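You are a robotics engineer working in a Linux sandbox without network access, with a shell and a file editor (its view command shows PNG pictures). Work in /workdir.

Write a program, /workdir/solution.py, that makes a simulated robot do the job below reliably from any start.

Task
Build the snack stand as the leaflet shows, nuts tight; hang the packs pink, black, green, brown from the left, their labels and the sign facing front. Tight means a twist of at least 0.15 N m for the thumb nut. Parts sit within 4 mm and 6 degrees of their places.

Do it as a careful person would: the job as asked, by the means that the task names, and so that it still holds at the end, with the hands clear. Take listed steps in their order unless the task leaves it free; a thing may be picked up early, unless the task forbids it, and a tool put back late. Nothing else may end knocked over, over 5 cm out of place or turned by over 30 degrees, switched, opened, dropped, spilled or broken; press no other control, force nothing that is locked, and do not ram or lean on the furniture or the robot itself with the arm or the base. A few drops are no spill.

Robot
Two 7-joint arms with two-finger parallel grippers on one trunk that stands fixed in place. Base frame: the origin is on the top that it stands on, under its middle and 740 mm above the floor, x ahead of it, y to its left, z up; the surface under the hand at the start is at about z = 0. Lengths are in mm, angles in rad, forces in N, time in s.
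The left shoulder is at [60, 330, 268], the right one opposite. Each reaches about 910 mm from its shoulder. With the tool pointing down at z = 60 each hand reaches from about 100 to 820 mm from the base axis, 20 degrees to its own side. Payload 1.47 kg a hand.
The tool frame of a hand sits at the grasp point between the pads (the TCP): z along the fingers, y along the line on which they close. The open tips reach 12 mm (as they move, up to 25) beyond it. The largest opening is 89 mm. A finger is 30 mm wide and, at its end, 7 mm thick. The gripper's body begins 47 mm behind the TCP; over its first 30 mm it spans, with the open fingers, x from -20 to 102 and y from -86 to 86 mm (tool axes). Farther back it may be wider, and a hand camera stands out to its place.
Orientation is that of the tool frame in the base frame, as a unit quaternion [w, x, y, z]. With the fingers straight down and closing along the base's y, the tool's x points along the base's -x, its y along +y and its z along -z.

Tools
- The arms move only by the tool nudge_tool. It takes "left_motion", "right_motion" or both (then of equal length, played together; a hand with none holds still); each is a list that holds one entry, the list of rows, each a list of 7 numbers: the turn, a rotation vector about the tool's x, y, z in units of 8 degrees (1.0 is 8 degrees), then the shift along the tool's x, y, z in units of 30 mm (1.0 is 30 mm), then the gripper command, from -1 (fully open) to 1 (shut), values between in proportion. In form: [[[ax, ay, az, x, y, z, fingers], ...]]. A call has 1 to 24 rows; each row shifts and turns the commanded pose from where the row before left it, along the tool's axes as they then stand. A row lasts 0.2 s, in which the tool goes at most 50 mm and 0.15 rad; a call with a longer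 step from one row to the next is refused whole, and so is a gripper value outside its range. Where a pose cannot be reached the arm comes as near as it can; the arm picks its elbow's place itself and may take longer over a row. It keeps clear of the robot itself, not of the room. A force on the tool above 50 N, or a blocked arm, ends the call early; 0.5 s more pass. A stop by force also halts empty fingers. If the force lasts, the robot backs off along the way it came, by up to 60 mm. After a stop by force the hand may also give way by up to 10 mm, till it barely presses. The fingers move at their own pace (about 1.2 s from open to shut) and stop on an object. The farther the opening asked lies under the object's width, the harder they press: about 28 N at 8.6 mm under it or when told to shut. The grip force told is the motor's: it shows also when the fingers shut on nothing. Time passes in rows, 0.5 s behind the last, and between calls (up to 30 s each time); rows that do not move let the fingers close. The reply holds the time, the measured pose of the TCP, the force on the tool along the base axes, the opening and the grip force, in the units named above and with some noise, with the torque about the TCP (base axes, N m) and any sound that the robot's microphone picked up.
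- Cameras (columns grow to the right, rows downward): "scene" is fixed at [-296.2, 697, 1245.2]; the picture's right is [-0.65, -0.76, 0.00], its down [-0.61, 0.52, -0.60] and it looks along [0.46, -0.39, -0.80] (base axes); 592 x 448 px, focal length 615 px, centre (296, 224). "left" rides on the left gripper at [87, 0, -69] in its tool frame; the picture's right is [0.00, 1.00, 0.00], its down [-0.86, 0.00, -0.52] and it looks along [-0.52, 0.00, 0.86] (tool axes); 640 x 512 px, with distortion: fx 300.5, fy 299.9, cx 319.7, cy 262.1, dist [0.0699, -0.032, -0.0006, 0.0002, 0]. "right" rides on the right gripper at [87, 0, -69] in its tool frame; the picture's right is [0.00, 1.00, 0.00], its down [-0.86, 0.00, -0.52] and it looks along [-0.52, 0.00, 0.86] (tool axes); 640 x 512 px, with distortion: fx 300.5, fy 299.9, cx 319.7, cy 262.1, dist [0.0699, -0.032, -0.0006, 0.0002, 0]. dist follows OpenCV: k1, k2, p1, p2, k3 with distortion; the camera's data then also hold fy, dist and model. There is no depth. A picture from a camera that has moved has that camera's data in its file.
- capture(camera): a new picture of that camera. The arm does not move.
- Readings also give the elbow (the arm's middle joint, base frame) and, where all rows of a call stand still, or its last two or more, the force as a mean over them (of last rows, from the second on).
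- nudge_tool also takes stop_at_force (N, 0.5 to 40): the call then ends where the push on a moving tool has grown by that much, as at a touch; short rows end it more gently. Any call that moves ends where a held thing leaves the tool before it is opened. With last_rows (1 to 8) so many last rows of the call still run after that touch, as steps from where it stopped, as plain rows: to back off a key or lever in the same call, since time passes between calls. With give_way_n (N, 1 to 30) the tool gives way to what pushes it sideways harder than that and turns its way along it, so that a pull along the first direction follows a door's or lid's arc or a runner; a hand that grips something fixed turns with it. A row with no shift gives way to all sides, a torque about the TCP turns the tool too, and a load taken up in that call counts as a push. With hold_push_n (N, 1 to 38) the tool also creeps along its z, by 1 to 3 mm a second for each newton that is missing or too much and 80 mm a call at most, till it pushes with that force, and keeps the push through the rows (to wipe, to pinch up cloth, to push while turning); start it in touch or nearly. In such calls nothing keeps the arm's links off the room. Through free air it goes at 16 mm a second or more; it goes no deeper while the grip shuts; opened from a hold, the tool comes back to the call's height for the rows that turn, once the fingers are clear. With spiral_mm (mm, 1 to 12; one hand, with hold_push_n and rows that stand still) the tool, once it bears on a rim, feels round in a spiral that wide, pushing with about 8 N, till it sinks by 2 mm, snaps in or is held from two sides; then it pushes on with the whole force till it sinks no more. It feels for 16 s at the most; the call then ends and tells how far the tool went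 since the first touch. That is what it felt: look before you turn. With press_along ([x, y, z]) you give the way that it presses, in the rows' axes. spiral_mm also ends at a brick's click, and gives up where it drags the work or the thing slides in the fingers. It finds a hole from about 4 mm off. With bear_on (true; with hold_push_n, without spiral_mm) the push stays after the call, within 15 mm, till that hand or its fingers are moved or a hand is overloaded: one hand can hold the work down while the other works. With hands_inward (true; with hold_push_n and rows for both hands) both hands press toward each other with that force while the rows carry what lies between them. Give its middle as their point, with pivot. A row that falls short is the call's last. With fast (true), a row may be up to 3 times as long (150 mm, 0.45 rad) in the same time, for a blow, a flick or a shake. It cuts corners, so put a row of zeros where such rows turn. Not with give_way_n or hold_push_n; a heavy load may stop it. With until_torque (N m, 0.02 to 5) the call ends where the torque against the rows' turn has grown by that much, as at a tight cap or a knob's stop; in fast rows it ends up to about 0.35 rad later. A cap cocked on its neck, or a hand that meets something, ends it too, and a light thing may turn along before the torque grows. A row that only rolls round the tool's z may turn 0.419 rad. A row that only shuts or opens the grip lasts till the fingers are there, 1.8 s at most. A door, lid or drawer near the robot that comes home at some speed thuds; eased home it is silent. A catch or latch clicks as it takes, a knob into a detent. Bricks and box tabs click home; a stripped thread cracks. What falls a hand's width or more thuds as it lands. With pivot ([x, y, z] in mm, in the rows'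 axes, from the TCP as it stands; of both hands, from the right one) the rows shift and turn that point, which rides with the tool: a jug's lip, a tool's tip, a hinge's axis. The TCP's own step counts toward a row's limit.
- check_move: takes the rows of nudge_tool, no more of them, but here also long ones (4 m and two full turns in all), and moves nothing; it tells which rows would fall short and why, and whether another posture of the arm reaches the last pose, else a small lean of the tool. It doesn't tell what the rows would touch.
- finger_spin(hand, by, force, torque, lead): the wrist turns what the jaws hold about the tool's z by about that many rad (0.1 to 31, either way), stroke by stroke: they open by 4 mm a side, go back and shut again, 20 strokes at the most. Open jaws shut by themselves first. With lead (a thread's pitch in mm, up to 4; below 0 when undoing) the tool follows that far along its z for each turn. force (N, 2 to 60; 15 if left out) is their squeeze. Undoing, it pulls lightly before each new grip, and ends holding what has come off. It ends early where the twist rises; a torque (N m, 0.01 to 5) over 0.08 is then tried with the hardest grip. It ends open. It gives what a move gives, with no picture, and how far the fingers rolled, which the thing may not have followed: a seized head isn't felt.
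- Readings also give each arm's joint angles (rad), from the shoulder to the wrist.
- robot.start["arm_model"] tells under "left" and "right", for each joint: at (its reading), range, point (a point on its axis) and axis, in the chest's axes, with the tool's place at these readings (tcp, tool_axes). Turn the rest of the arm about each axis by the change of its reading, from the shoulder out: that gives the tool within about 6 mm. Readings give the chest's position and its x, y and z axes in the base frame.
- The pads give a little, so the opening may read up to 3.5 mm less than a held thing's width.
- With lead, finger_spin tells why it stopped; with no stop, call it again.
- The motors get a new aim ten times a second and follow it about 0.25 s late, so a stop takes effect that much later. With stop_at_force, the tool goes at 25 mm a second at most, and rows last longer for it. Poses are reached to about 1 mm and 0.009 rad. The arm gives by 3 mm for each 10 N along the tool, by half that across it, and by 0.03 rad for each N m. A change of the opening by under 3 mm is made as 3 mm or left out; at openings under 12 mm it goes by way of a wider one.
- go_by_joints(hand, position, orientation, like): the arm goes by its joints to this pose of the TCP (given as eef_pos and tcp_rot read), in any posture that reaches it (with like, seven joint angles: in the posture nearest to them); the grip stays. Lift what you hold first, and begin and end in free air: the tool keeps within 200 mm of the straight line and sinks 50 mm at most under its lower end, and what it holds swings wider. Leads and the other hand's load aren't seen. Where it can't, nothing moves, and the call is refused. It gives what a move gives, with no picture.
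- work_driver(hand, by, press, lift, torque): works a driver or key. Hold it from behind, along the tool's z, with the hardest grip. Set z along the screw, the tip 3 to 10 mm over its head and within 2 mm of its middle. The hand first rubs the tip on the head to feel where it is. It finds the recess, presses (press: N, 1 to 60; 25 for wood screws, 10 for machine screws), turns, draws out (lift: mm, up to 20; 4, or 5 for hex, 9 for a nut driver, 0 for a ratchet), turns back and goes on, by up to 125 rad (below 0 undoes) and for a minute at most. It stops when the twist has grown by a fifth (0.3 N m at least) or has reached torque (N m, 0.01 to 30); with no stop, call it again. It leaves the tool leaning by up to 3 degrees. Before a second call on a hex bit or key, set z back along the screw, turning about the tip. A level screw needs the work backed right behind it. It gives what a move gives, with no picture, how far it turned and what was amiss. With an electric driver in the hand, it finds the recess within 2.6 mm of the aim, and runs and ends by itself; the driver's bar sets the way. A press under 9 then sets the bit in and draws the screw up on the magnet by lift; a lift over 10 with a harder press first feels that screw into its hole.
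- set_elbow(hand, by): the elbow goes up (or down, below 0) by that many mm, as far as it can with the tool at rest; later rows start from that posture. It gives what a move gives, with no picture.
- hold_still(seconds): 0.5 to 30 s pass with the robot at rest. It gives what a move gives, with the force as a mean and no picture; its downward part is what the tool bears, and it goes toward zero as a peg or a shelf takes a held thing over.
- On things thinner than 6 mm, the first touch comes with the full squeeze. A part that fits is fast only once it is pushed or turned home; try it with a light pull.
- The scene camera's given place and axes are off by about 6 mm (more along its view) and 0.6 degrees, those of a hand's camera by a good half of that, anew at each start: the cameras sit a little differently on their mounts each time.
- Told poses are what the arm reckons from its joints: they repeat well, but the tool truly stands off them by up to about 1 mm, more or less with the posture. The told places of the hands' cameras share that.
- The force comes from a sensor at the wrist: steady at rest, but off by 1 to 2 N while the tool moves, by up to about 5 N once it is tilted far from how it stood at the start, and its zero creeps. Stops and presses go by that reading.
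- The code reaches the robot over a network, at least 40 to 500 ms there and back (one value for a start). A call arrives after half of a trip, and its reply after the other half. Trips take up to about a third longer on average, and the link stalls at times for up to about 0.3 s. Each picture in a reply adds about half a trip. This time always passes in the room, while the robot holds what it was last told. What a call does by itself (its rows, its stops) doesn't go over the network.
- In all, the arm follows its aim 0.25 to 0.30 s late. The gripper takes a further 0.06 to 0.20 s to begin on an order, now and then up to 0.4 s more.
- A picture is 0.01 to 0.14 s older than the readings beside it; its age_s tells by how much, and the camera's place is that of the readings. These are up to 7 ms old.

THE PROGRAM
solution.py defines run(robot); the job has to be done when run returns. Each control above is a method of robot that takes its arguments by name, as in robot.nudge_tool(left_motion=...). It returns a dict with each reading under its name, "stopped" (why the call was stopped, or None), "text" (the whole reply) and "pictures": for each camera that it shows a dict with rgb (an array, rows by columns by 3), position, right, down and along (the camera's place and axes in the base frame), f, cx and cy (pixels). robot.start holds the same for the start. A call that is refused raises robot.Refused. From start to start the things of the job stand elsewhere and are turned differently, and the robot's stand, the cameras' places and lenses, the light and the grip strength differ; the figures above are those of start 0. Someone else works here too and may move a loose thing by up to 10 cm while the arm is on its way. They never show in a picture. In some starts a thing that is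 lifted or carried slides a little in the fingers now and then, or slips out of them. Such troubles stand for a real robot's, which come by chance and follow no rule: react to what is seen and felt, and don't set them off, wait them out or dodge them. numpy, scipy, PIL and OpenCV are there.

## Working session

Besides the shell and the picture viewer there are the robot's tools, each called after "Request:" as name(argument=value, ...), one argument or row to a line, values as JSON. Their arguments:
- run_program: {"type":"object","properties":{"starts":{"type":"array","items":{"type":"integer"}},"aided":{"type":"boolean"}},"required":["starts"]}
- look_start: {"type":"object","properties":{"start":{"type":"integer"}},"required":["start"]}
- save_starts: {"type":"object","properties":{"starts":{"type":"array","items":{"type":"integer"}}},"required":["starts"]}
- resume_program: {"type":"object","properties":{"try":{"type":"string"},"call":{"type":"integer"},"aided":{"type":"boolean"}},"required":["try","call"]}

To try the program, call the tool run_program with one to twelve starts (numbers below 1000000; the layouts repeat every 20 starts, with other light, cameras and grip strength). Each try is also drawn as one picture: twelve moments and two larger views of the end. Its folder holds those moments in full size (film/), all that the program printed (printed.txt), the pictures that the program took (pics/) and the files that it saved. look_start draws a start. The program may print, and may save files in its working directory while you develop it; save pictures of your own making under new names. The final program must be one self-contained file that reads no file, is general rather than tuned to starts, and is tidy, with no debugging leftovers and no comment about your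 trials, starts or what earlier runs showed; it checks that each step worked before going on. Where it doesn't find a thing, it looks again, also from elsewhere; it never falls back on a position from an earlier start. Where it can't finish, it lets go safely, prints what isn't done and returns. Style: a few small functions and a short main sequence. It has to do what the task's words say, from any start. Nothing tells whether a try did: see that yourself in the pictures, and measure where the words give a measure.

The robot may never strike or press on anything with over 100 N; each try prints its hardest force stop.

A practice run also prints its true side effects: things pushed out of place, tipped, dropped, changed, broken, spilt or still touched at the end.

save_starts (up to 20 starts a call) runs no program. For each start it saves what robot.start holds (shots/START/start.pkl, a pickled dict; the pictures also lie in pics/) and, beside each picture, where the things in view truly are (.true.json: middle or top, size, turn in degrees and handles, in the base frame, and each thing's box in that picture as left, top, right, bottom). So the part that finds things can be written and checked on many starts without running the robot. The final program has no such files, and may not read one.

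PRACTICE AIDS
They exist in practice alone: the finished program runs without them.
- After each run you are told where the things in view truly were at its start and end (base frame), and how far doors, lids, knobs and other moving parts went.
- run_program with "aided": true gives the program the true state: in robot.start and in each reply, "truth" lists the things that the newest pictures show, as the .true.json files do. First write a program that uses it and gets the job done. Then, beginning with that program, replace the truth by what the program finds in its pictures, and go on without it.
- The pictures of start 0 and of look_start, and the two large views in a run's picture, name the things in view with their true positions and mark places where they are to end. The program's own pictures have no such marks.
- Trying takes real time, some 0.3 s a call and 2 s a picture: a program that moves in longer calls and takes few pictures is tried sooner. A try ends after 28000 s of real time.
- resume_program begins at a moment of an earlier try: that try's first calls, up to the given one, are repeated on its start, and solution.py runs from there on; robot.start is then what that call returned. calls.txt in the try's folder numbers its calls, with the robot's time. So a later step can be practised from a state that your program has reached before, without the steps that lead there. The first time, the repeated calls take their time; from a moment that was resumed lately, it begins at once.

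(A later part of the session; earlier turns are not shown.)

```bash
cd /workdir; cat src/h_hands.py src/k_main.py
```

```text
# ---------------------------------------------------------------- taking, carrying and letting go

IN_HAND = np.array([1.5, 0.4, 1.5, 1.0, 3, 1.0])
SPARE = 10.0


def grasp_at(point, width, yaw=0.0, pitch=0.0):
    """The tool pose that has the middle of its fingertips at the point, when the jaws are that far apart."""
    return pointing(point, yaw, pitch) @ shift(z=-tip_reach(width))


def pinches(height, face, width, yaws, pitches, spared=()):
    """Ways to pinch a part about a height on its z, by a face (half width, half height): cost, width and the tool's pose."""
    patch = np.array(list(itertools.product(np.linspace(-face[0], face[0], 9), [0], np.linspace(-face[1], face[1], 9))))
    found = []
    for pitch, aside, depth in itertools.product(pitches, range(-12, 13, 3), np.arange(-4.5, 10, 1.5)):
        pad = pointing((0, 0, 0), 0, pitch) @ shift(aside, 0, depth)
        x, _, z = apply(inv(pad), patch).T
        share = np.mean((np.abs(x) < 14) & (z < 0))
        if share > 0.25 and all(abs(x) > 19 or z > 3 for x, _, z in (apply(inv(pad), (0, 0, up - height)) for up in spared)):
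            tool = pad @ shift(z=-tip_reach(width))
            found += [(1 / share + abs(aside) / 10, width, flat(height * Z, yaw) @ tool) for yaw in yaws]
    return found


def leaning(tools):
    """For each tool pose, a cost for its lean; infinite where that is too much."""
    lean = np.degrees(np.arccos(np.clip(-tools[:, 2, 2], -1, 1)))
    return np.where((lean < 57) & (np.abs(tools[:, 2, 1]) < 0.55), lean / 12, np.inf)


def crowding(arm, part, tools, widths):
    """For each tool pose at a part, a cost for its lean and the open hand's lack of room; infinite where it won't do."""
    others, costs = [thing for thing in arm.room if thing is not part and thing.name != "clutter"], leaning(tools)
    hands = {width: hand_balls(width + SPARE) for width in set(widths)}
    balls = np.array([placed(tool, hands[width]) for tool, width in zip(tools, widths)])
    costs[apart(balls, np.vstack([arm.chain.column, arm.other.chain.column])) < 4] = np.inf
    for height in (-0.5, 5, 12, 25, 45, 70):
        left = np.isfinite(costs)
        if left.any():
            gaps = clearance(others, balls[left] + (0, 0, height, 0)).min(1)
            costs[left] += np.where(gaps > 0.9, 0.1 * np.maximum(0, 5 - gaps) ** 2 * (height > 0), np.inf)
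    return costs


def approach(pose):
    """The poses by which a hand comes to a grasp: high over it, just short of it, and there."""
    return shift(z=max(45, 98 - pose[2, 3])) @ pose, shift(z=25) @ pose, pose


def plan_grasp(arm, part, goals, skew=0.0, rise=0.0, lead=np.eye(4), grasps=()):
    """A good grasp with which the arm can bring the part to one of the goals: the grasp, its width and that goal.

    With skew the hand comes turned by so many degrees, and the jaws set the part square.
    The part has to rise by so much as it is taken, and the lead, a pose in the goal's frame, has to be in reach too."""
    def reaches(tool, rise=0.0):
        key, (high, *rest) = tuple(np.round(tool[:3] / (0.1, 0.1, 0.1, 60)).flat), approach(tool)
        if key not in hopeless and not len(arm.choices(high, rest + [shift(z=rise) @ tool], 0.06)):
            hopeless.add(key)
        return key not in hopeless

    costs, widths, grasps = map(np.array, zip(*grasps or part.grasps))
    tools, hopeless = part.rest @ grasps @ turn(Z, skew), set()
    costs += sum(6 * (norm(((tools - missed) / (1, 1, 1, 30)).reshape(-1, 16)) < 1) for missed in part.misses)
    usable = np.isfinite(leaning(tools) + np.min([leaning(goal @ grasps) for goal in goals], 0))
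    order = np.flatnonzero(usable)[np.argsort((costs + leaning(tools))[usable])]
    for batch in (order[first:first + 300] for first in range(0, len(order), 300)):
        totals = costs[batch] + crowding(arm, part, tools[batch], widths[batch])
        for k in filter(lambda k: reaches(tools[k], rise), batch[np.argsort(totals)[:np.isfinite(totals).sum()]]):
            ends = crowding(arm, part, np.array(goals) @ grasps[k], [widths[k]] * len(goals))
            for j in np.argsort(ends, kind="stable")[:np.isfinite(ends).sum()]:
                if reaches(goals[j] @ grasps[k]) and reaches(goals[j] @ lead @ grasps[k]):
                    return grasps[k], widths[k], goals[j]
    return None


def take(part, grasps, width, opening, slack, later=(), leeway=2.0):
    """Grips the part with each of these hands at its grasp (in the part's frame), after a last look from above.

    The jaws may come to rest by that leeway under the width."""
    part.rest, seen = part.pose, {}
    for arm, grasp in grasps.items():
        arm.grip(opening)
        high, *rest = approach(part.rest @ grasp)
        if not arm.travel(high, rest + [part.rest @ change @ grasp for change in later]):
            part.misses.append(rest[-1])
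            raise Failed(f"the {arm.side} hand can't reach the {part.name}")
    for arm, grasp in grasps.items():
        part.check([arm.capture()], slack, frame(part.rest[:3, :3].T, part.core))
        seen[arm] = approach(part.rest @ grasp)
    if not any(move({arm: poses[k] for arm, poses in seen.items()}, step, stop_at_force=6) for k, step in ((1, 5), (2, 3))):
        play({arm: [(arm.aim, 0)] for arm in grasps})
        if all(-leeway < arm.width - width < 2 for arm in grasps):
            part.origin = part.origin if part.grips else part.rest
            for arm, grasp in grasps.items():
                part.grips[arm], arm.narrowest = inv(grasp), width - leeway
            return
        play({arm: [(arm.aim, opening)] for arm in grasps})
    part.misses += [poses[2] for poses in seen.values()]
    move({arm: poses[0] for arm, poses in seen.items()}, 12)
    raise Failed(f"the {part.name} was missed")


def carry(part, goal, step=20.0, **options):
    """Moves the hands that hold the part so that it goes straight to the goal."""
    start, part.fitted = part.pose, False
    count = max(stages(arm.aim, goal @ inv(start) @ arm.aim, step, step / 5) for arm in part.grips)
    return play({arm: [(pose @ inv(start) @ arm.aim, arm.asked) for pose in between(start, goal, count)]
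                 for arm in part.grips}, **options)


def bring(part, goals, *then):
    """Takes a part in one hand through free air to the first goal that works; the moves after it are in its frame."""
    (arm, grip), = part.grips.items()
    if not any(arm.travel(goal @ inv(grip), [goal @ change @ inv(grip) for change in then], upright=True) for goal in goals):
        raise Failed(f"there is no free way for the {part.name}")


def actual(part, arm=None):
    """Where a held part is, by the measured place of (one of) its hands."""
    arm = arm or next(iter(part.grips))
    return arm.here @ part.grips[arm]


def regard(arm, part, pictures=None):
    """Measures how the part sits in the hand, also where it has slid. Gives the pictures."""
    pictures, about, held = pictures or [arm.capture()], inv(part.grips[arm]), actual(part, arm)
    pose, score = fit(part, held, pictures, IN_HAND, about, (5, 3, 2, 2))
    note(part.name, "in hand", pose, score, untwist(inv(held @ about) @ pose @ about))
    if score < 0.7:
        slid = [held @ about @ twist((x, 0, z, 0, angle, 0)) @ inv(about) for x in (-5, 0, 5)
                for z in range(-4, part.slide + 1, 4) for angle in range(-part.slide, part.slide + 1, 12)]
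        near, fair = fit(part, held, pictures, 2 * IN_HAND, about)
        far, best = best_fit(part, slid, pictures, 2 * IN_HAND, about)
        note(part.name, "slid?", far, fair, best, untwist(inv(held @ about) @ far @ about))
        if max(fair, best) > score + 0.15:
            pose = far if best > fair + 0.08 else near
    part.grips[arm] = inv(arm.here) @ pose
    return pictures


def regard_together(part):
    """Measures a long part in two hands; where these disagree, from the pose that suits both. Gives each hand's pictures."""
    held, views = actual(part), {arm: regard(arm, part) for arm in part.grips}
    if norm(np.subtract(*(actual(part, arm)[:3, 3] for arm in views))) > 7:
        pose, _ = best_fit(part, dither(held, 0, 8, 9), sum(views.values(), []), (2, 5, 0.5, 0.3, 2, 1))
        note(part.name, "together", pose, _)
        for arm, pictures in views.items():
            part.grips[arm] = inv(arm.here) @ pose
            regard(arm, part, pictures)
    return views


def lower(part, goal, force):
    """Lowers a held part to the goal, or till it bears with that force. Tells how far over the goal it then is."""
    end = shift(z=-0.55 * force) @ goal
    carry(part, end, np.clip(norm((end - part.pose)[:3, 3]) / 23, 1, 5), stop_at_force=force)
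    return actual(part)[2, 3] - goal[2, 3]


def feel_height(part, rest):
    """Lowers a part onto something where it would have that pose at rest. The touch tells how deep it sits in the hand."""
    (arm, _), = part.grips.items()
    error = lower(part, shift(z=-4) @ rest, 3) - 4
    note("felt", error)
    part.grips[arm] = inv(arm.here) @ shift(z=-error) @ actual(part)


def enter(part, goals, depth):
    """Tries one goal after the other, each that deep in an opening, till the part goes in. Gives the one that worked."""
    for goal in goals:
        carry(part, shift(z=max(depth + 2, (part.pose - goal)[2, 3])) @ goal)
        left = lower(part, goal, 3.5)
        note("enter", left)
        if left < depth / 2:
            return goal
        carry(part, shift(z=3) @ part.pose)
    raise Failed(f"the {part.name} doesn't go in")


def press_home(part, seat, force):
    left = lower(part, seat, force)
    note("home", left)
    if abs(left) > 4.5:
        raise Failed(f"the {part.name} doesn't go home")


def dither(goal, x, y, count=13):
    """Poses to try in turn: the goal, then others by steps of x and y along its axes."""
    steps = itertools.product(range(-4, 5) if x else [0], range(-4, 5) if y else [0])
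    return [goal @ shift(i * x, j * y) for i, j in sorted(steps, key=norm)[:count]]


def let_go(part, opening, away=60.0):
    """Opens the hands that hold the part and raises them."""
    hands, part.rest, part.grips = list(part.grips), actual(part), {}
    for arm in hands:
        arm.narrowest = -np.inf
    play({arm: [(arm.aim, opening)] for arm in hands})
    move({arm: shift(z=away) @ arm.aim for arm in hands}, 12)


def verify(part, seat, arms, slack, limits=(3, 3, 3, 6, 6, 6)):
    """Checks that pictures show the part at its seat, if need be from other sides. Seen near it, it counts as fitted."""
    for attempt in range(3):
        part.rest, part.fitted, yaws = seat, False, np.array(AROUND) + 30 * attempt
        pictures = look(arms[0], part.middle, 280, 45, yaws) if attempt else [arm.capture() for arm in arms]
        with contextlib.suppress(Failed):
            part.check(pictures, slack)
            part.fitted = True
            if (np.abs(untwist(inv(seat) @ part.rest)) < limits).all():
                return
    raise Failed(f"the {part.name} doesn't sit as it should")


# ---------------------------------------------------------------- the main sequence

def draw_back(arm):
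    """Frees a hand that has no proper hold. What is still caught in its fingers is first lowered till it bears."""
    if arm.asked == 0:
        if arm.width > 1.5:
            arm.move(shift(z=min(0, 30 - arm.aim[2, 3])) @ arm.aim, 4, stop_at_force=3)
        arm.narrowest = -np.inf
        arm.grip(max(14, arm.width + SPARE))
    if arm.aim[2, 3] < 400:
        arm.move(shift(z=60) @ arm.aim, 5, stop_at_force=10)


def put_back(part):
    """Takes a held part back to where it came from."""
    if len(part.grips) > 1 and part.origin[:3, 0] @ part.pose[:3, 0] < 0:
        part.origin = part.origin @ turn(Z, 180)
    above = shift(z=60) @ part.origin
    if len(part.grips) > 1:
        carry(part, shift(z=max(0, (part.pose - above)[2, 3])) @ above)
    else:
        bring(part, [above], inv(above) @ part.origin)
    for arm in part.grips:
        regard(arm, part)
    carry(part, above)
    with contextlib.suppress(Failed):
        enter(part, dither(part.origin, 1, 0, 7), 7)
    lower(part, part.origin, 3)
    let_go(part, max(14, max(arm.width for arm in part.grips) + SPARE))


def recover(job, part, keep):
    """After a mishap: backs the hands off and, unless the part stays in hand, looks where things are now."""
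    for arm in job.arms:
        if arm not in part.grips:
            draw_back(arm)
    if part.grips:
        carry(part, shift(z=45) @ part.pose, 4, stop_at_force=12)
    if part.grips and not keep:
        put_back(part)
    if not part.grips:
        park(*job.arms)
        survey(job)


def persist(job, step, part, *arguments):
    """Does a step, and tries it again after a mishap."""
    for attempt in range(6):
        try:
            if attempt:
                recover(job, part, keep=attempt % 3 > 0)
            elif not job.surveys:
                survey(job)
            return step(job, part, *arguments)
        except job.troubles as trouble:
            print(f"{part.name}: {trouble}")
    raise Failed(f"the {part.name} could not be fitted")


def steps(job):
    yield from ((set_post, post, socket) for post, socket in zip(job.posts, SOCKETS))
    yield set_rail, job.rail
    yield from ((set_nut, nut, hole) for nut, hole in zip(job.nuts, HOLES))
    yield from ((tighten, nut, hole) for nut, hole in zip(job.nuts, HOLES))
    yield from ((set_hook, hook, notch) for hook, notch in zip(job.hooks, NOTCHES))
    yield from ((set_pack, *trio) for trio in zip(job.packs, job.hooks, NOTCHES))
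    yield set_sign, job.sign


def withdraw(job):
    """Sets down what a hand still holds, and takes the hands away."""
    for part in (part for part in job.parts if part.grips):
        with contextlib.suppress(*job.troubles):
            put_back(part)
    for arm in job.arms:
        with contextlib.suppress(*job.troubles):
            draw_back(arm)
            park(arm)


def run(robot):
    job = Job(robot)
    to_do = list(steps(job))
    try:
        while to_do:
            persist(job, *to_do[0])
            del to_do[0]
    except Exception as trouble:
        print(f"Stopped: {trouble}. Not done:", ", ".join(f"{step.__name__} ({part.name})" for step, part, *_ in to_do))
    withdraw(job)
```

```bash
cd /workdir; cat src/d_arm.py src/e_fit.py src/f_parts.py
```

```text
# ---------------------------------------------------------------- moving the arms

class Failed(Exception):
    """A step did not work out."""


class Arm:
    """One arm with its gripper and its camera."""

    def __init__(self, robot, side, reading, room):
        self.robot, self.side, self.reading, self.room = robot, side, reading, room
        self.chain = Chain(reading["arm_model"][side], frame(np.array(reading["chest axes"]).T, reading["chest position"]))
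        self.aim, self.asked = self.pose, self.width
        self.mount, self.other, self.narrowest = MOUNT, None, -np.inf

    @property
    def pose(self):
        w, x, y, z = self.reading[self.side + "_tcp_rot"]
        return frame(Rotation.from_quat([x, y, z, w]).as_matrix(), self.reading[self.side + "_eef_pos"])

    @property
    def here(self):
        """The pose as measured in place and as asked in turn: the wrist's small error of turn outlasts straight moves."""
        return frame(self.aim[:3, :3], self.pose[:3, 3])

    @property
    def joints(self):
        return np.array(self.reading[self.side + "_joint angles"])

    @property
    def width(self):
        return self.reading[self.side + "_grip_width"]

    @property
    def force(self):
        return np.array(self.reading[self.side + "_ft_force"])

    @property
    def torque(self):
        return np.array(self.reading[self.side + "_wrist_torque"])

    def call(self, control, **arguments):
        """Runs a control of the robot and tells why it stopped, if it did."""
        self.reading.update(getattr(self.robot, control)(**arguments))
        return self.reading["stopped"]

    def feel(self):
        """Notices when the hand has lost what it held."""
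        if self.width < self.narrowest:
            self.narrowest = -np.inf
            for thing in (thing for thing in self.room if self in thing.grips):
                thing.rest = thing.pose
                del thing.grips[self]
            raise Failed(f"it slipped from the {self.side} hand")

    def capture(self):
        screens = [(thing, thing.pose, thing.solids) for thing in self.room if thing.pose is not None and thing.shape[0][0]]
        screens.append((None, self.other.pose, finger_solids(self.other.width)))
        data = self.robot.capture(camera=self.side)["pictures"][self.side]
        return Picture(data, self.pose[:3, 3], self.width, self.mount, screens)

    def move(self, pose, step=30.0, **options):
        return move({self: pose}, step, **options)

    def grip(self, opening):
        """Sets the opening of the empty hand."""
        before = self.asked
        play({self: [(self.aim, opening)]})
        if self.width > opening + 5:
            play({self: [(self.aim, before)]})
            raise Failed(f"something is between the {self.side} fingers")

    def balls(self):
        """The hand and what it holds, also where that may have slid far out, in the tool frame."""
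        return np.vstack([placed(shift(z=out) @ part.grips[self], part.balls()) for part in self.room if self in part.grips
                          for out in range(0, part.slide, 20)] + [hand_balls(self.width)])

    def gaps(self, joints):
        """The clearance of each posture to the room, the other arm and the arm's own column and shoulder."""
        balls = self.chain.balls(joints, self.balls())
        other = self.other.chain.balls(self.other.joints[None], self.other.balls())[0]
        other = other[(other[:, 3] > 5) | (np.arange(len(other)) % 5 == 0)]
        housing = norm(balls[:, WRIST:, :3] - balls[:, :1, :3]) - balls[:, WRIST:, 3] - balls[:, :1, 3] - 16
        return np.min([clearance(self.room, balls[:, 1:]).min(1), housing.min(1), apart(balls[:, WRIST:], self.chain.column),
                       apart(balls, np.vstack([other + (0, 0, 0, 15), self.other.chain.column]))], 0)

    def choices(self, pose, then=(), least_slack=0.04):
        """Postures for the pose, best first, from which the straight moves to the next poses work too."""
        start = joints = self.chain.postures(pose)
        if not len(start):
            return start
        good, slack = self.gaps(start) > 3, self.chain.slack(start)
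        for before, after in zip((pose, *then), then):
            for point in between(before, after, stages(before, after, 30.0)):
                joints, reached = self.chain.solve(point, joints)
                slack, good = np.minimum(slack, self.chain.slack(joints)), good & reached
            good &= clearance(self.room, self.chain.balls(joints, np.zeros((0, 4)))[:, 1:]).min(1) > 3
        cost = (np.abs(start[:, 2]) + 0.3 * np.abs(start[:, 4]) + 0.25 * np.abs(start - self.joints).sum(1)
                + 8 * np.maximum(0, 0.3 - slack))
        order = np.argsort(cost)
        return start[order[(good & (slack > least_slack))[order]]]

    def is_clear(self, start, end, margin, upright):
        """Whether the straight way in joint space is free, and keeps the tool's lean where that is asked."""
        way = np.linspace(start, end, int(np.abs(end - start).max() / 0.05) + 3)
        tools = self.chain.forward(way)[0]
        leans = np.degrees(np.arccos(np.clip(-tools[:, 2, 2], -1, 1)))
        if upright and leans.max() > leans[[0, -1]].max() + 20:
            return False
        from_ends = np.minimum(norm(tools[:, :3, 3] - tools[0, :3, 3]), norm(tools[:, :3, 3] - tools[-1, :3, 3]))
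        needed = np.minimum(margin, self.gaps(way[[0, -1]]).min() - 1.5 + 0.15 * from_ends)
        return all((self.gaps(way[k::4]) >= needed[k::4]).all() for k in (2, 0, 1, 3) if k < len(way))

    def raised(self, joints):
        """Some free postures like this one with the hand higher."""
        pose, found = self.chain.forward(joints[None])[0][0], []
        for height in range(60, 301, 60):
            (joints,), (reached,) = self.chain.solve(shift(z=height) @ pose, [joints])
            if not reached or self.chain.slack(joints) < 0.02:
                break
            found += [joints] if self.gaps(joints[None])[0] > 5 else []
        return found

    def route(self, goal, margin, upright):
        """Postures that lead to the goal through free air, or None. Ways are grown from both ends till two of them meet."""
        def clear(start, end):
            return self.is_clear(start, end, margin, upright)

        outward = [[self.joints]] + [[self.joints, up] for up in self.raised(self.joints) if clear(self.joints, up)]
        inward = [[goal]] + [[up, goal] for up in self.raised(goal) if clear(up, goal)]
        for i, j in sorted(np.ndindex(len(outward), len(inward)), key=sum):
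            if clear(outward[i][-1], inward[j][0]):
                return outward[i][1:] + inward[j]
        dice = np.random.default_rng(0)
        for spread in np.linspace(0.2, 1, 200):
            first, last = (ways[dice.integers(len(ways))] for ways in (outward, inward))
            via = first[-1] + dice.uniform() * (last[0] - first[-1])
            pose = frame(at=dice.normal(0, 110 * spread, 3)) @ self.chain.forward(via[None])[0][0]
            (via,), (reached,) = self.chain.solve(pose, [via + dice.normal(0, 0.4 * spread, 7)])
            if reached and self.chain.slack(via) > 0.1 and self.gaps(via[None])[0] > margin:
                there, onward = clear(first[-1], via), clear(via, last[0])
                if there and onward:
                    return first[1:] + [via] + last
                outward += [first + [via]] * there
                inward += [[via] + last] * onward
        return None

    def swing(self, goal, pose=None):
        """Goes to a posture by the joints, in legs short enough for the robot to accept them."""
        start = self.joints
        tools, span = self.chain.forward(np.linspace(start, goal, 9))[0], np.abs(goal - start).max()
        bulge = tools[:, :3, 3] - np.linspace(tools[0, :3, 3], tools[-1, :3, 3], 9)
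        if pose is None and span < 0.03:
            return
        if norm(bulge).max() < 130 and tools[:, 2, 3].min() > tools[[0, -1], 2, 3].min() - 30:
            end = tools[-1] if pose is None else pose
            x, y, z, w = map(float, Rotation.from_matrix(end[:3, :3]).as_quat())
            try:
                stopped = self.call("go_by_joints", hand=self.side, position=end[:3, 3].tolist(),
                                    orientation=[w, x, y, z], like=goal.tolist())
            except self.robot.Refused:
                if span < 0.25:
                    raise
            else:
                self.aim = self.pose if stopped else end
                if stopped:
                    raise Failed(stopped)
                return self.feel()
        self.swing((start + goal) / 2)
        self.swing(goal, pose)

    def travel(self, pose, then=(), upright=False):
        """Goes to the pose through free air, in a posture that suits the moves after it. Tells whether it could."""
        for goal in self.choices(pose, then)[:5]:
            legs = self.route(goal, 15.0, upright)
            if legs:
                try:
                    for leg in legs[:-1]:
                        self.swing(leg)
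                    self.swing(goal, pose)
                    return True
                except self.robot.Refused:
                    continue
        return False


def nearest_on(way, pose):
    """The pose on a way of straight pieces that is nearest to this one."""
    found = []
    for start, end in zip(way, way[1:]):
        piece, got = (np.r_[other[:3, 3] - start[:3, 3], untwist(inv(start) @ other)[3:]] for other in (end, pose))
        piece *= np.clip(piece @ got / max(piece @ piece, 1e-6), 0 if found else -20, 1)
        found.append((norm(got - piece), frame(at=piece[:3]) @ start @ twist(np.r_[0, 0, 0, piece[3:]])))
    return min(found, key=lambda entry: entry[0])[1]


def play(motions, **options):
    """Plays each arm's (pose, opening) steps as rows, together. Tells why they stopped, where the options ask for a stop."""
    leader = next(iter(motions))
    for first in range(0, len(motions[leader]), 24):
        ways, rows = {}, {}
        for arm, steps in motions.items():
            poses, openings = zip(*steps[first:first + 24])
            ways[arm], arm.asked = (arm.aim, *poses), openings[-1]
            changes = np.array([untwist(inv(before) @ after) for before, after in zip(ways[arm], poses)])
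            fingers = 1 - np.array(openings) / 44.5
            rows[arm.side + "_motion"] = [np.c_[changes[:, 3:] / 8, changes[:, :3] / 30, fingers].tolist()]
        stopped = leader.call("nudge_tool", **rows, **options)
        for arm, way in ways.items():
            arm.aim = nearest_on(way, arm.pose) if stopped else way[-1]
            off = untwist(inv(arm.aim) @ arm.pose)
            if norm(off[:3]) > 2.5 + 0.5 * norm(arm.force) or norm(off[3:]) > 1.5 + 3 * norm(arm.torque):
                note("re-based", off)
                arm.aim = arm.pose
        for arm in ways:
            arm.feel()
        if stopped and not options:
            raise Failed(stopped)
        if stopped:
            return stopped
    return None


def move(goals, step=30.0, **options):
    """Moves hands straight to their goals, together."""
    count = max(stages(arm.aim, goal, step) for arm, goal in goals.items())
    motions = {arm: [(pose, arm.asked) for pose in between(arm.aim, goal, count)] for arm, goal in goals.items()}
    return play(motions, **options)


def viewing(target, distance, yaw, lean=0.0, above=15.0):
    """The tool pose whose camera sees the target clear of the fingers, along a ray that leans so far from the plumb."""
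    pose = pointing((0, 0, 0), yaw, 31.1 - above - lean)
    ray = flat((0, 0, 0), yaw)[:3, :3] @ (np.sin(np.radians(lean)), 0, -np.cos(np.radians(lean)))
    return frame(pose[:3, :3], np.asarray(target) - distance * ray - apply(pose, MOUNT[:3, 3]))


# ---------------------------------------------------------------- finding things in pictures

PAINTS = {  # the tint that falls at its outline; its ranges of red / green, blue / green and brightness (the table: 1)
    "red": ((2, -4, 2), (2.3, 30), (0.5, 2.2), (0.15, 1.2)),
    "pink": ((2.5, -5, 2.5), (1.9, 3.3), (1.05, 1.6), (0.35, 1.1)),
    "green": ((-2, 4, -3), (0.2, 0.7), (0.1, 0.6), (0.25, 1.0)),
    "brown": ((0, -1.5, -2.5), (1.35, 1.85), (0.45, 0.75), (0.25, 0.56)),
    "black": ((-1.5, -1.5, -1.5), (0.85, 1.3), (0.72, 1.2), (0.0, 0.33)),
    "dark": ((-1.5, -1.5, -1.5), (0.85, 1.25), (0.75, 1.2), (0.0, 0.6)),
    "teak": ((4, -1, -3), (1.33, 1.7), (0.52, 0.82), (0.5, 1.2)),
    "pine": ((3, 0, -3), (1.12, 1.32), (0.55, 0.85), (0.6, 1.8)),
    "orange": ((3, -1, -4), (1.45, 2.0), (0.1, 0.52), (0.45, 1.4)),
    "white": ((0, 0, 3), (0.9, 1.1), (0.88, 1.1), (1.28, 3.0)),
    "light": ((1, 1, 1),),
    "any": (None,),
}
PACK_PAINTS = ("pink", "black", "green", "brown")
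PAINTS.update({"lit " + paint: (*PAINTS[paint][:3], np.multiply(PAINTS[paint][3], 1.35)) for paint in PACK_PAINTS})


def mask_of(picture, paint):
    """Two layers: the pixels of that paint, and those that the fingers and the fitted parts leave free."""
    if paint not in picture.masks:
        smooth = cv2.GaussianBlur(picture.even, (0, 0), 0.8) + 0.01
        values = (smooth[..., 0] / smooth[..., 1], smooth[..., 2] / smooth[..., 1], smooth.mean(2))
        mask = np.all([(low < value) & (value < high) for value, (low, high) in zip(values, PAINTS[paint][1:])], 0)
        free = cv2.copyMakeBorder(np.ones(np.subtract(mask.shape, 2), np.uint8), 1, 1, 1, 1, cv2.BORDER_CONSTANT)
        covers = [apply(picture.tool, solid.corners) for solid in finger_solids(picture.opening)[1:]]
        covers += [apply(pose, solid.corners) for thing, pose, solids in picture.screens if thing and thing.fitted
                   for solid in solids if apply(inv(picture.pose) @ pose, solid.corners)[:, 2].min() > 50]
        for corners in covers:
            hull = cv2.convexHull(picture.pixels(corners).round().astype(np.int32))
            cv2.fillConvexPoly(free, hull, 0)
            cv2.polylines(free, [hull], True, 0, 5)
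        picture.masks[paint] = np.dstack([mask * free, free]).astype(np.float32)
    return picture.masks[paint]


TABLE = np.dstack(np.meshgrid(np.arange(60.0, 680, 2), np.arange(-700.0, 700, 2), indexing="ij"))


def blobs(pictures, paint, heights, lengths, share=0.52):
    """Poses on the table, y along the length, where that share of the pictures has a patch of the paint at such a height.

    Small things may touch each other, so their overlong patches give several poses."""
    plan, small = np.zeros(TABLE.shape[:2], np.uint8), lengths[0] < 40
    for height in heights:
        points = np.dstack([TABLE, np.full(TABLE.shape[:2], height)])
        votes = sum((sample(mask_of(picture, paint), picture.pixels(points)) for picture in pictures), 0 * TABLE)
        plan |= votes[..., 0] > np.maximum(share * votes[..., 1], 0.8)
    plan, found = cv2.morphologyEx(plan, cv2.MORPH_CLOSE, np.ones((3, 3) if small else (9, 9))), []
    for contour in cv2.findContours(plan, cv2.RETR_EXTERNAL, cv2.CHAIN_APPROX_NONE)[0]:
        (x, y), size, angle = cv2.minAreaRect(TABLE[contour[:, 0, 1], contour[:, 0, 0]].astype(np.float32))
        if lengths[0] < max(size) < lengths[1] * (2.5 if small else 1):
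            middle, more = flat((x, y, 0), (angle + 90 * (size[0] > size[1]) + 90) % 180 - 90), int(max(size) / lengths[1])
            found += [middle @ shift(y=k * (max(size) / 2 - 12) / max(more, 1)) for k in range(-more, more + 1)]
    return found


def visible_outline(thing, pose, picture, spacing):
    """For each paint of the thing, the points of its outline (own frame) that show, and their normals in the picture."""
    eye = apply(inv(pose), picture.pose[:3, 3])
    spacing *= max(min(norm(solid.corners - eye).min() for solid in thing.solids), 80) / picture.focal[0]
    for paint, solids in (entry for entry in thing.shape if entry[0]):
        points, outward = (np.vstack(column) for column in zip(*(solid.outline(eye, spacing) for solid in solids)))
        beside, far = points + outward * norm(points - eye)[:, None] / picture.focal[0], norm(points - eye)
        world, pixels = apply(pose, beside), picture.pixels(apply(pose, points))
        rays = unit(world - picture.pose[:3, 3])
        shows = (rays @ picture.pose[:3, 2] > 0.58) & (np.abs(pixels - (320, 256)) < (312, 248)).all(1)
        for solid in thing.solids:
            shows &= solid.entry(eye, beside) > (1e6 if solid in solids else 1 - 2.5 / far)
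        for owner, place, screens in picture.screens if shows.any() else ():
            back = inv(place)
            start = apply(back, picture.pose[:3, 3])
            for solid in () if owner and owner.name == thing.name else screens:
                way = place[:3, :3] @ (solid.middle - start)
                if (rays @ way).max() ** 2 > way @ way - solid.radius ** 2:
                    shows &= solid.entry(start, apply(back, world)) > 1 - 2 / far
        if shows.any():
            along = unit(picture.pixels(apply(pose, points + np.cross(outward, unit(points - eye)))) - pixels)
            across = picture.pixels(world) - pixels
            yield paint, points[shows], unit(across - along * (across * along).sum(1, keepdims=True))[shows]


def fit(thing, prior, pictures, slack, about=np.eye(4), reaches=(6, 4, 2.5, 2), spacing=3.0):
    """The pose near the prior whose outline matches the pictures, and the share of the outline that is then found.

    slack tells how far the prior may be off (mm, degrees), along and about the axes of a frame on the thing."""
    def changed(six):
        return prior @ about @ twist(six) @ inv(about)

    change, score = np.zeros(7), 0.0
    firmness = np.diag(1 / np.r_[slack, 0.3] ** 2)
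    for reach in reaches:
        pose, slopes, gaps, weights = changed(change), [], [], []
        nearby = [changed(change + 0.05 * step) for step in np.eye(7)[:6]]
        for picture in pictures:
            for paint, points, normals in visible_outline(thing, pose, picture, spacing):
                pixels = picture.pixels(apply(pose, points))
                offsets, steps = find_edges(picture.even, pixels, normals, reach, PAINTS[paint][0])
                moved = picture.pixels([apply(other, points) for other in nearby])
                slopes.append(np.c_[((moved - pixels) * normals).sum(2).T / 0.05, np.ones(len(points))])
                gaps.append(offsets + slopes[-1][:, :6] @ change[:6])
                weights.append(np.clip((steps - 0.15) / 0.6, 0, 1))
        if sum(map(len, gaps)) < 8:
            return prior, 0.0
        slopes, gaps, weights = np.vstack(slopes), np.concatenate(gaps), np.concatenate(weights)
        for scale in np.array([1, 0.6, 0.4, 0.3, 0.3]) * reach:
            trust = weights / (1 + ((gaps - slopes @ change) / scale) ** 2) ** 2
            change = np.linalg.solve((slopes.T * trust) @ slopes + firmness, slopes.T @ (trust * gaps))
        score = (weights * np.exp(-0.5 * (gaps - slopes @ change) ** 2)).sum() / (len(gaps) + 8)
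    return changed(change), score


def best_fit(thing, guesses, pictures, slack, about=np.eye(4)):
    """The best of the fits that begin at the guesses."""
    rough = [fit(thing, guess, pictures, slack, about, (10, 6, 3), 6.0) for guess in guesses]
    fine = [fit(thing, pose, pictures, slack, about) for pose, _ in sorted(rough, key=lambda found: -found[1])[:4]]
    return max(fine + [(np.eye(4), 0.0)], key=lambda found: found[1])


# ---------------------------------------------------------------- the parts (x to the back, y to the left, z up)

SOCKETS = [shift(22.5, y, 36) for y in (190, -190)]
HOLES = [shift(0, y, 0) for y in (190, -190)]
NOTCHES = [shift(0, y, 2.7) for y in (129, 43, -43, -129)]
SLOT = shift(20.55, 0, 8)
POST_STANDS = [shift(0, y, 4) for y in (32, -32)]

SOCKET = [("any", [disc(0, 0, 0, 13)]), ("dark", [disc(0, 0, 0.1, 8.1)])]
BASE = [("teak", [box(-55, 55, -215, 215, 0, 22)]), ("dark", mirrored(disc(22.5, 190, 36, 8.1)))]
BOARD = [("pine", [box(-246, 21, -65, 65, 0, 4), box(-21, 21, -65, 65, 4, 30), box(-67, -61, -60, 60, 4, 30),
                   box(-142, -136, -60, 60, 4, 30)])]
STUD = joined(rod((0, 0, 172), (0, 0, 190.5), 3), disc(0, 0, 193, 2.1))
POST = [("any", [rod((0, 0, 0), (0, 0, 172), 8), STUD]), ("any", [disc(0, 0, 172.1, 8)])]
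RAIL_BLOCKS = [box(-2.9, 2.9, -34, 34, 0, 28)] + mirrored(
    box(-2.9, 2.9, 52, 120, 0, 28), box(-2.9, 2.9, 138, 170, 0, 28), box(-13.8, 13.8, 170, 205.8, 0, 8),
    box(15.4, 25.7, 148, 166, 0, 30), box(2.9, 15.4, 148, 166, 0, 8))
RAIL = [("white", [box(-2.9, 2.9, -170, 170, 0, 22), *RAIL_BLOCKS]), ("light", [lid(block) for block in RAIL_BLOCKS]),
        ("dark", mirrored(disc(0, 190, 8.1, 3.4)))]
SIGN = [("orange", [box(-2, 2, -161, 161, 0, 90)])]
NUT = [("dark", [rod((0, 0, 0), (0, 0, 12), 12.8)]), ("black", [disc(0, 0, 12.1, 3), disc(0, 0, -0.1, 3)])]
OVERTURNED = shift(z=12) @ turn(X, 180)
CHEEK = joined(box(3.7, 7.3, -8.3, 8.3, 3, 19.3), box(5.6, 7.3, -8.3, 8.3, 0, 19.3))
PRONG = [rod((-7.3, 0, 7.9), (-41, 0, 7.9), 1.4, 10), rod((-41, 0, 7.9), (-50, 0, 14.2), 1.4, 10)]
HOOK = [("red", [box(-7.3, 7.3, -8.3, 8.3, 19.3, 30.6)] + mirrored(CHEEK, flip=(-1, 1, 1))), ("any", PRONG)]
POUCH = shift(z=-95)
LEAFLET = [("white", [box(0, 3, -210, 210, 0, 297)])]
WALLS = [(None, [box(-200, 900, -900, 900, -100, 0), box(680, 900, -900, 900, 0, 1200), box(430, 900, -900, 900, 730, 1200),
                 box(-65, 60, -55, 55, 0, 130), box(-60, 40, -35, 35, 0, 800), box(-80, 160, -70, 70, 760, 1100)])]


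def pack_shape(paint):
    """A pack, from the middle of the hole in its header."""
    return [(paint, [box(-1.5, 1.5, -37.7, 37.7, -21, 11.5)]), ("any", [rod((-0.1, 0, 0), (0.1, 0, 0), 6.7)]),
            (None, [joined(box(-1, 1, -37, 37, -133, -23), box(-17, 17, -30, 30, -125, -60))])]
```

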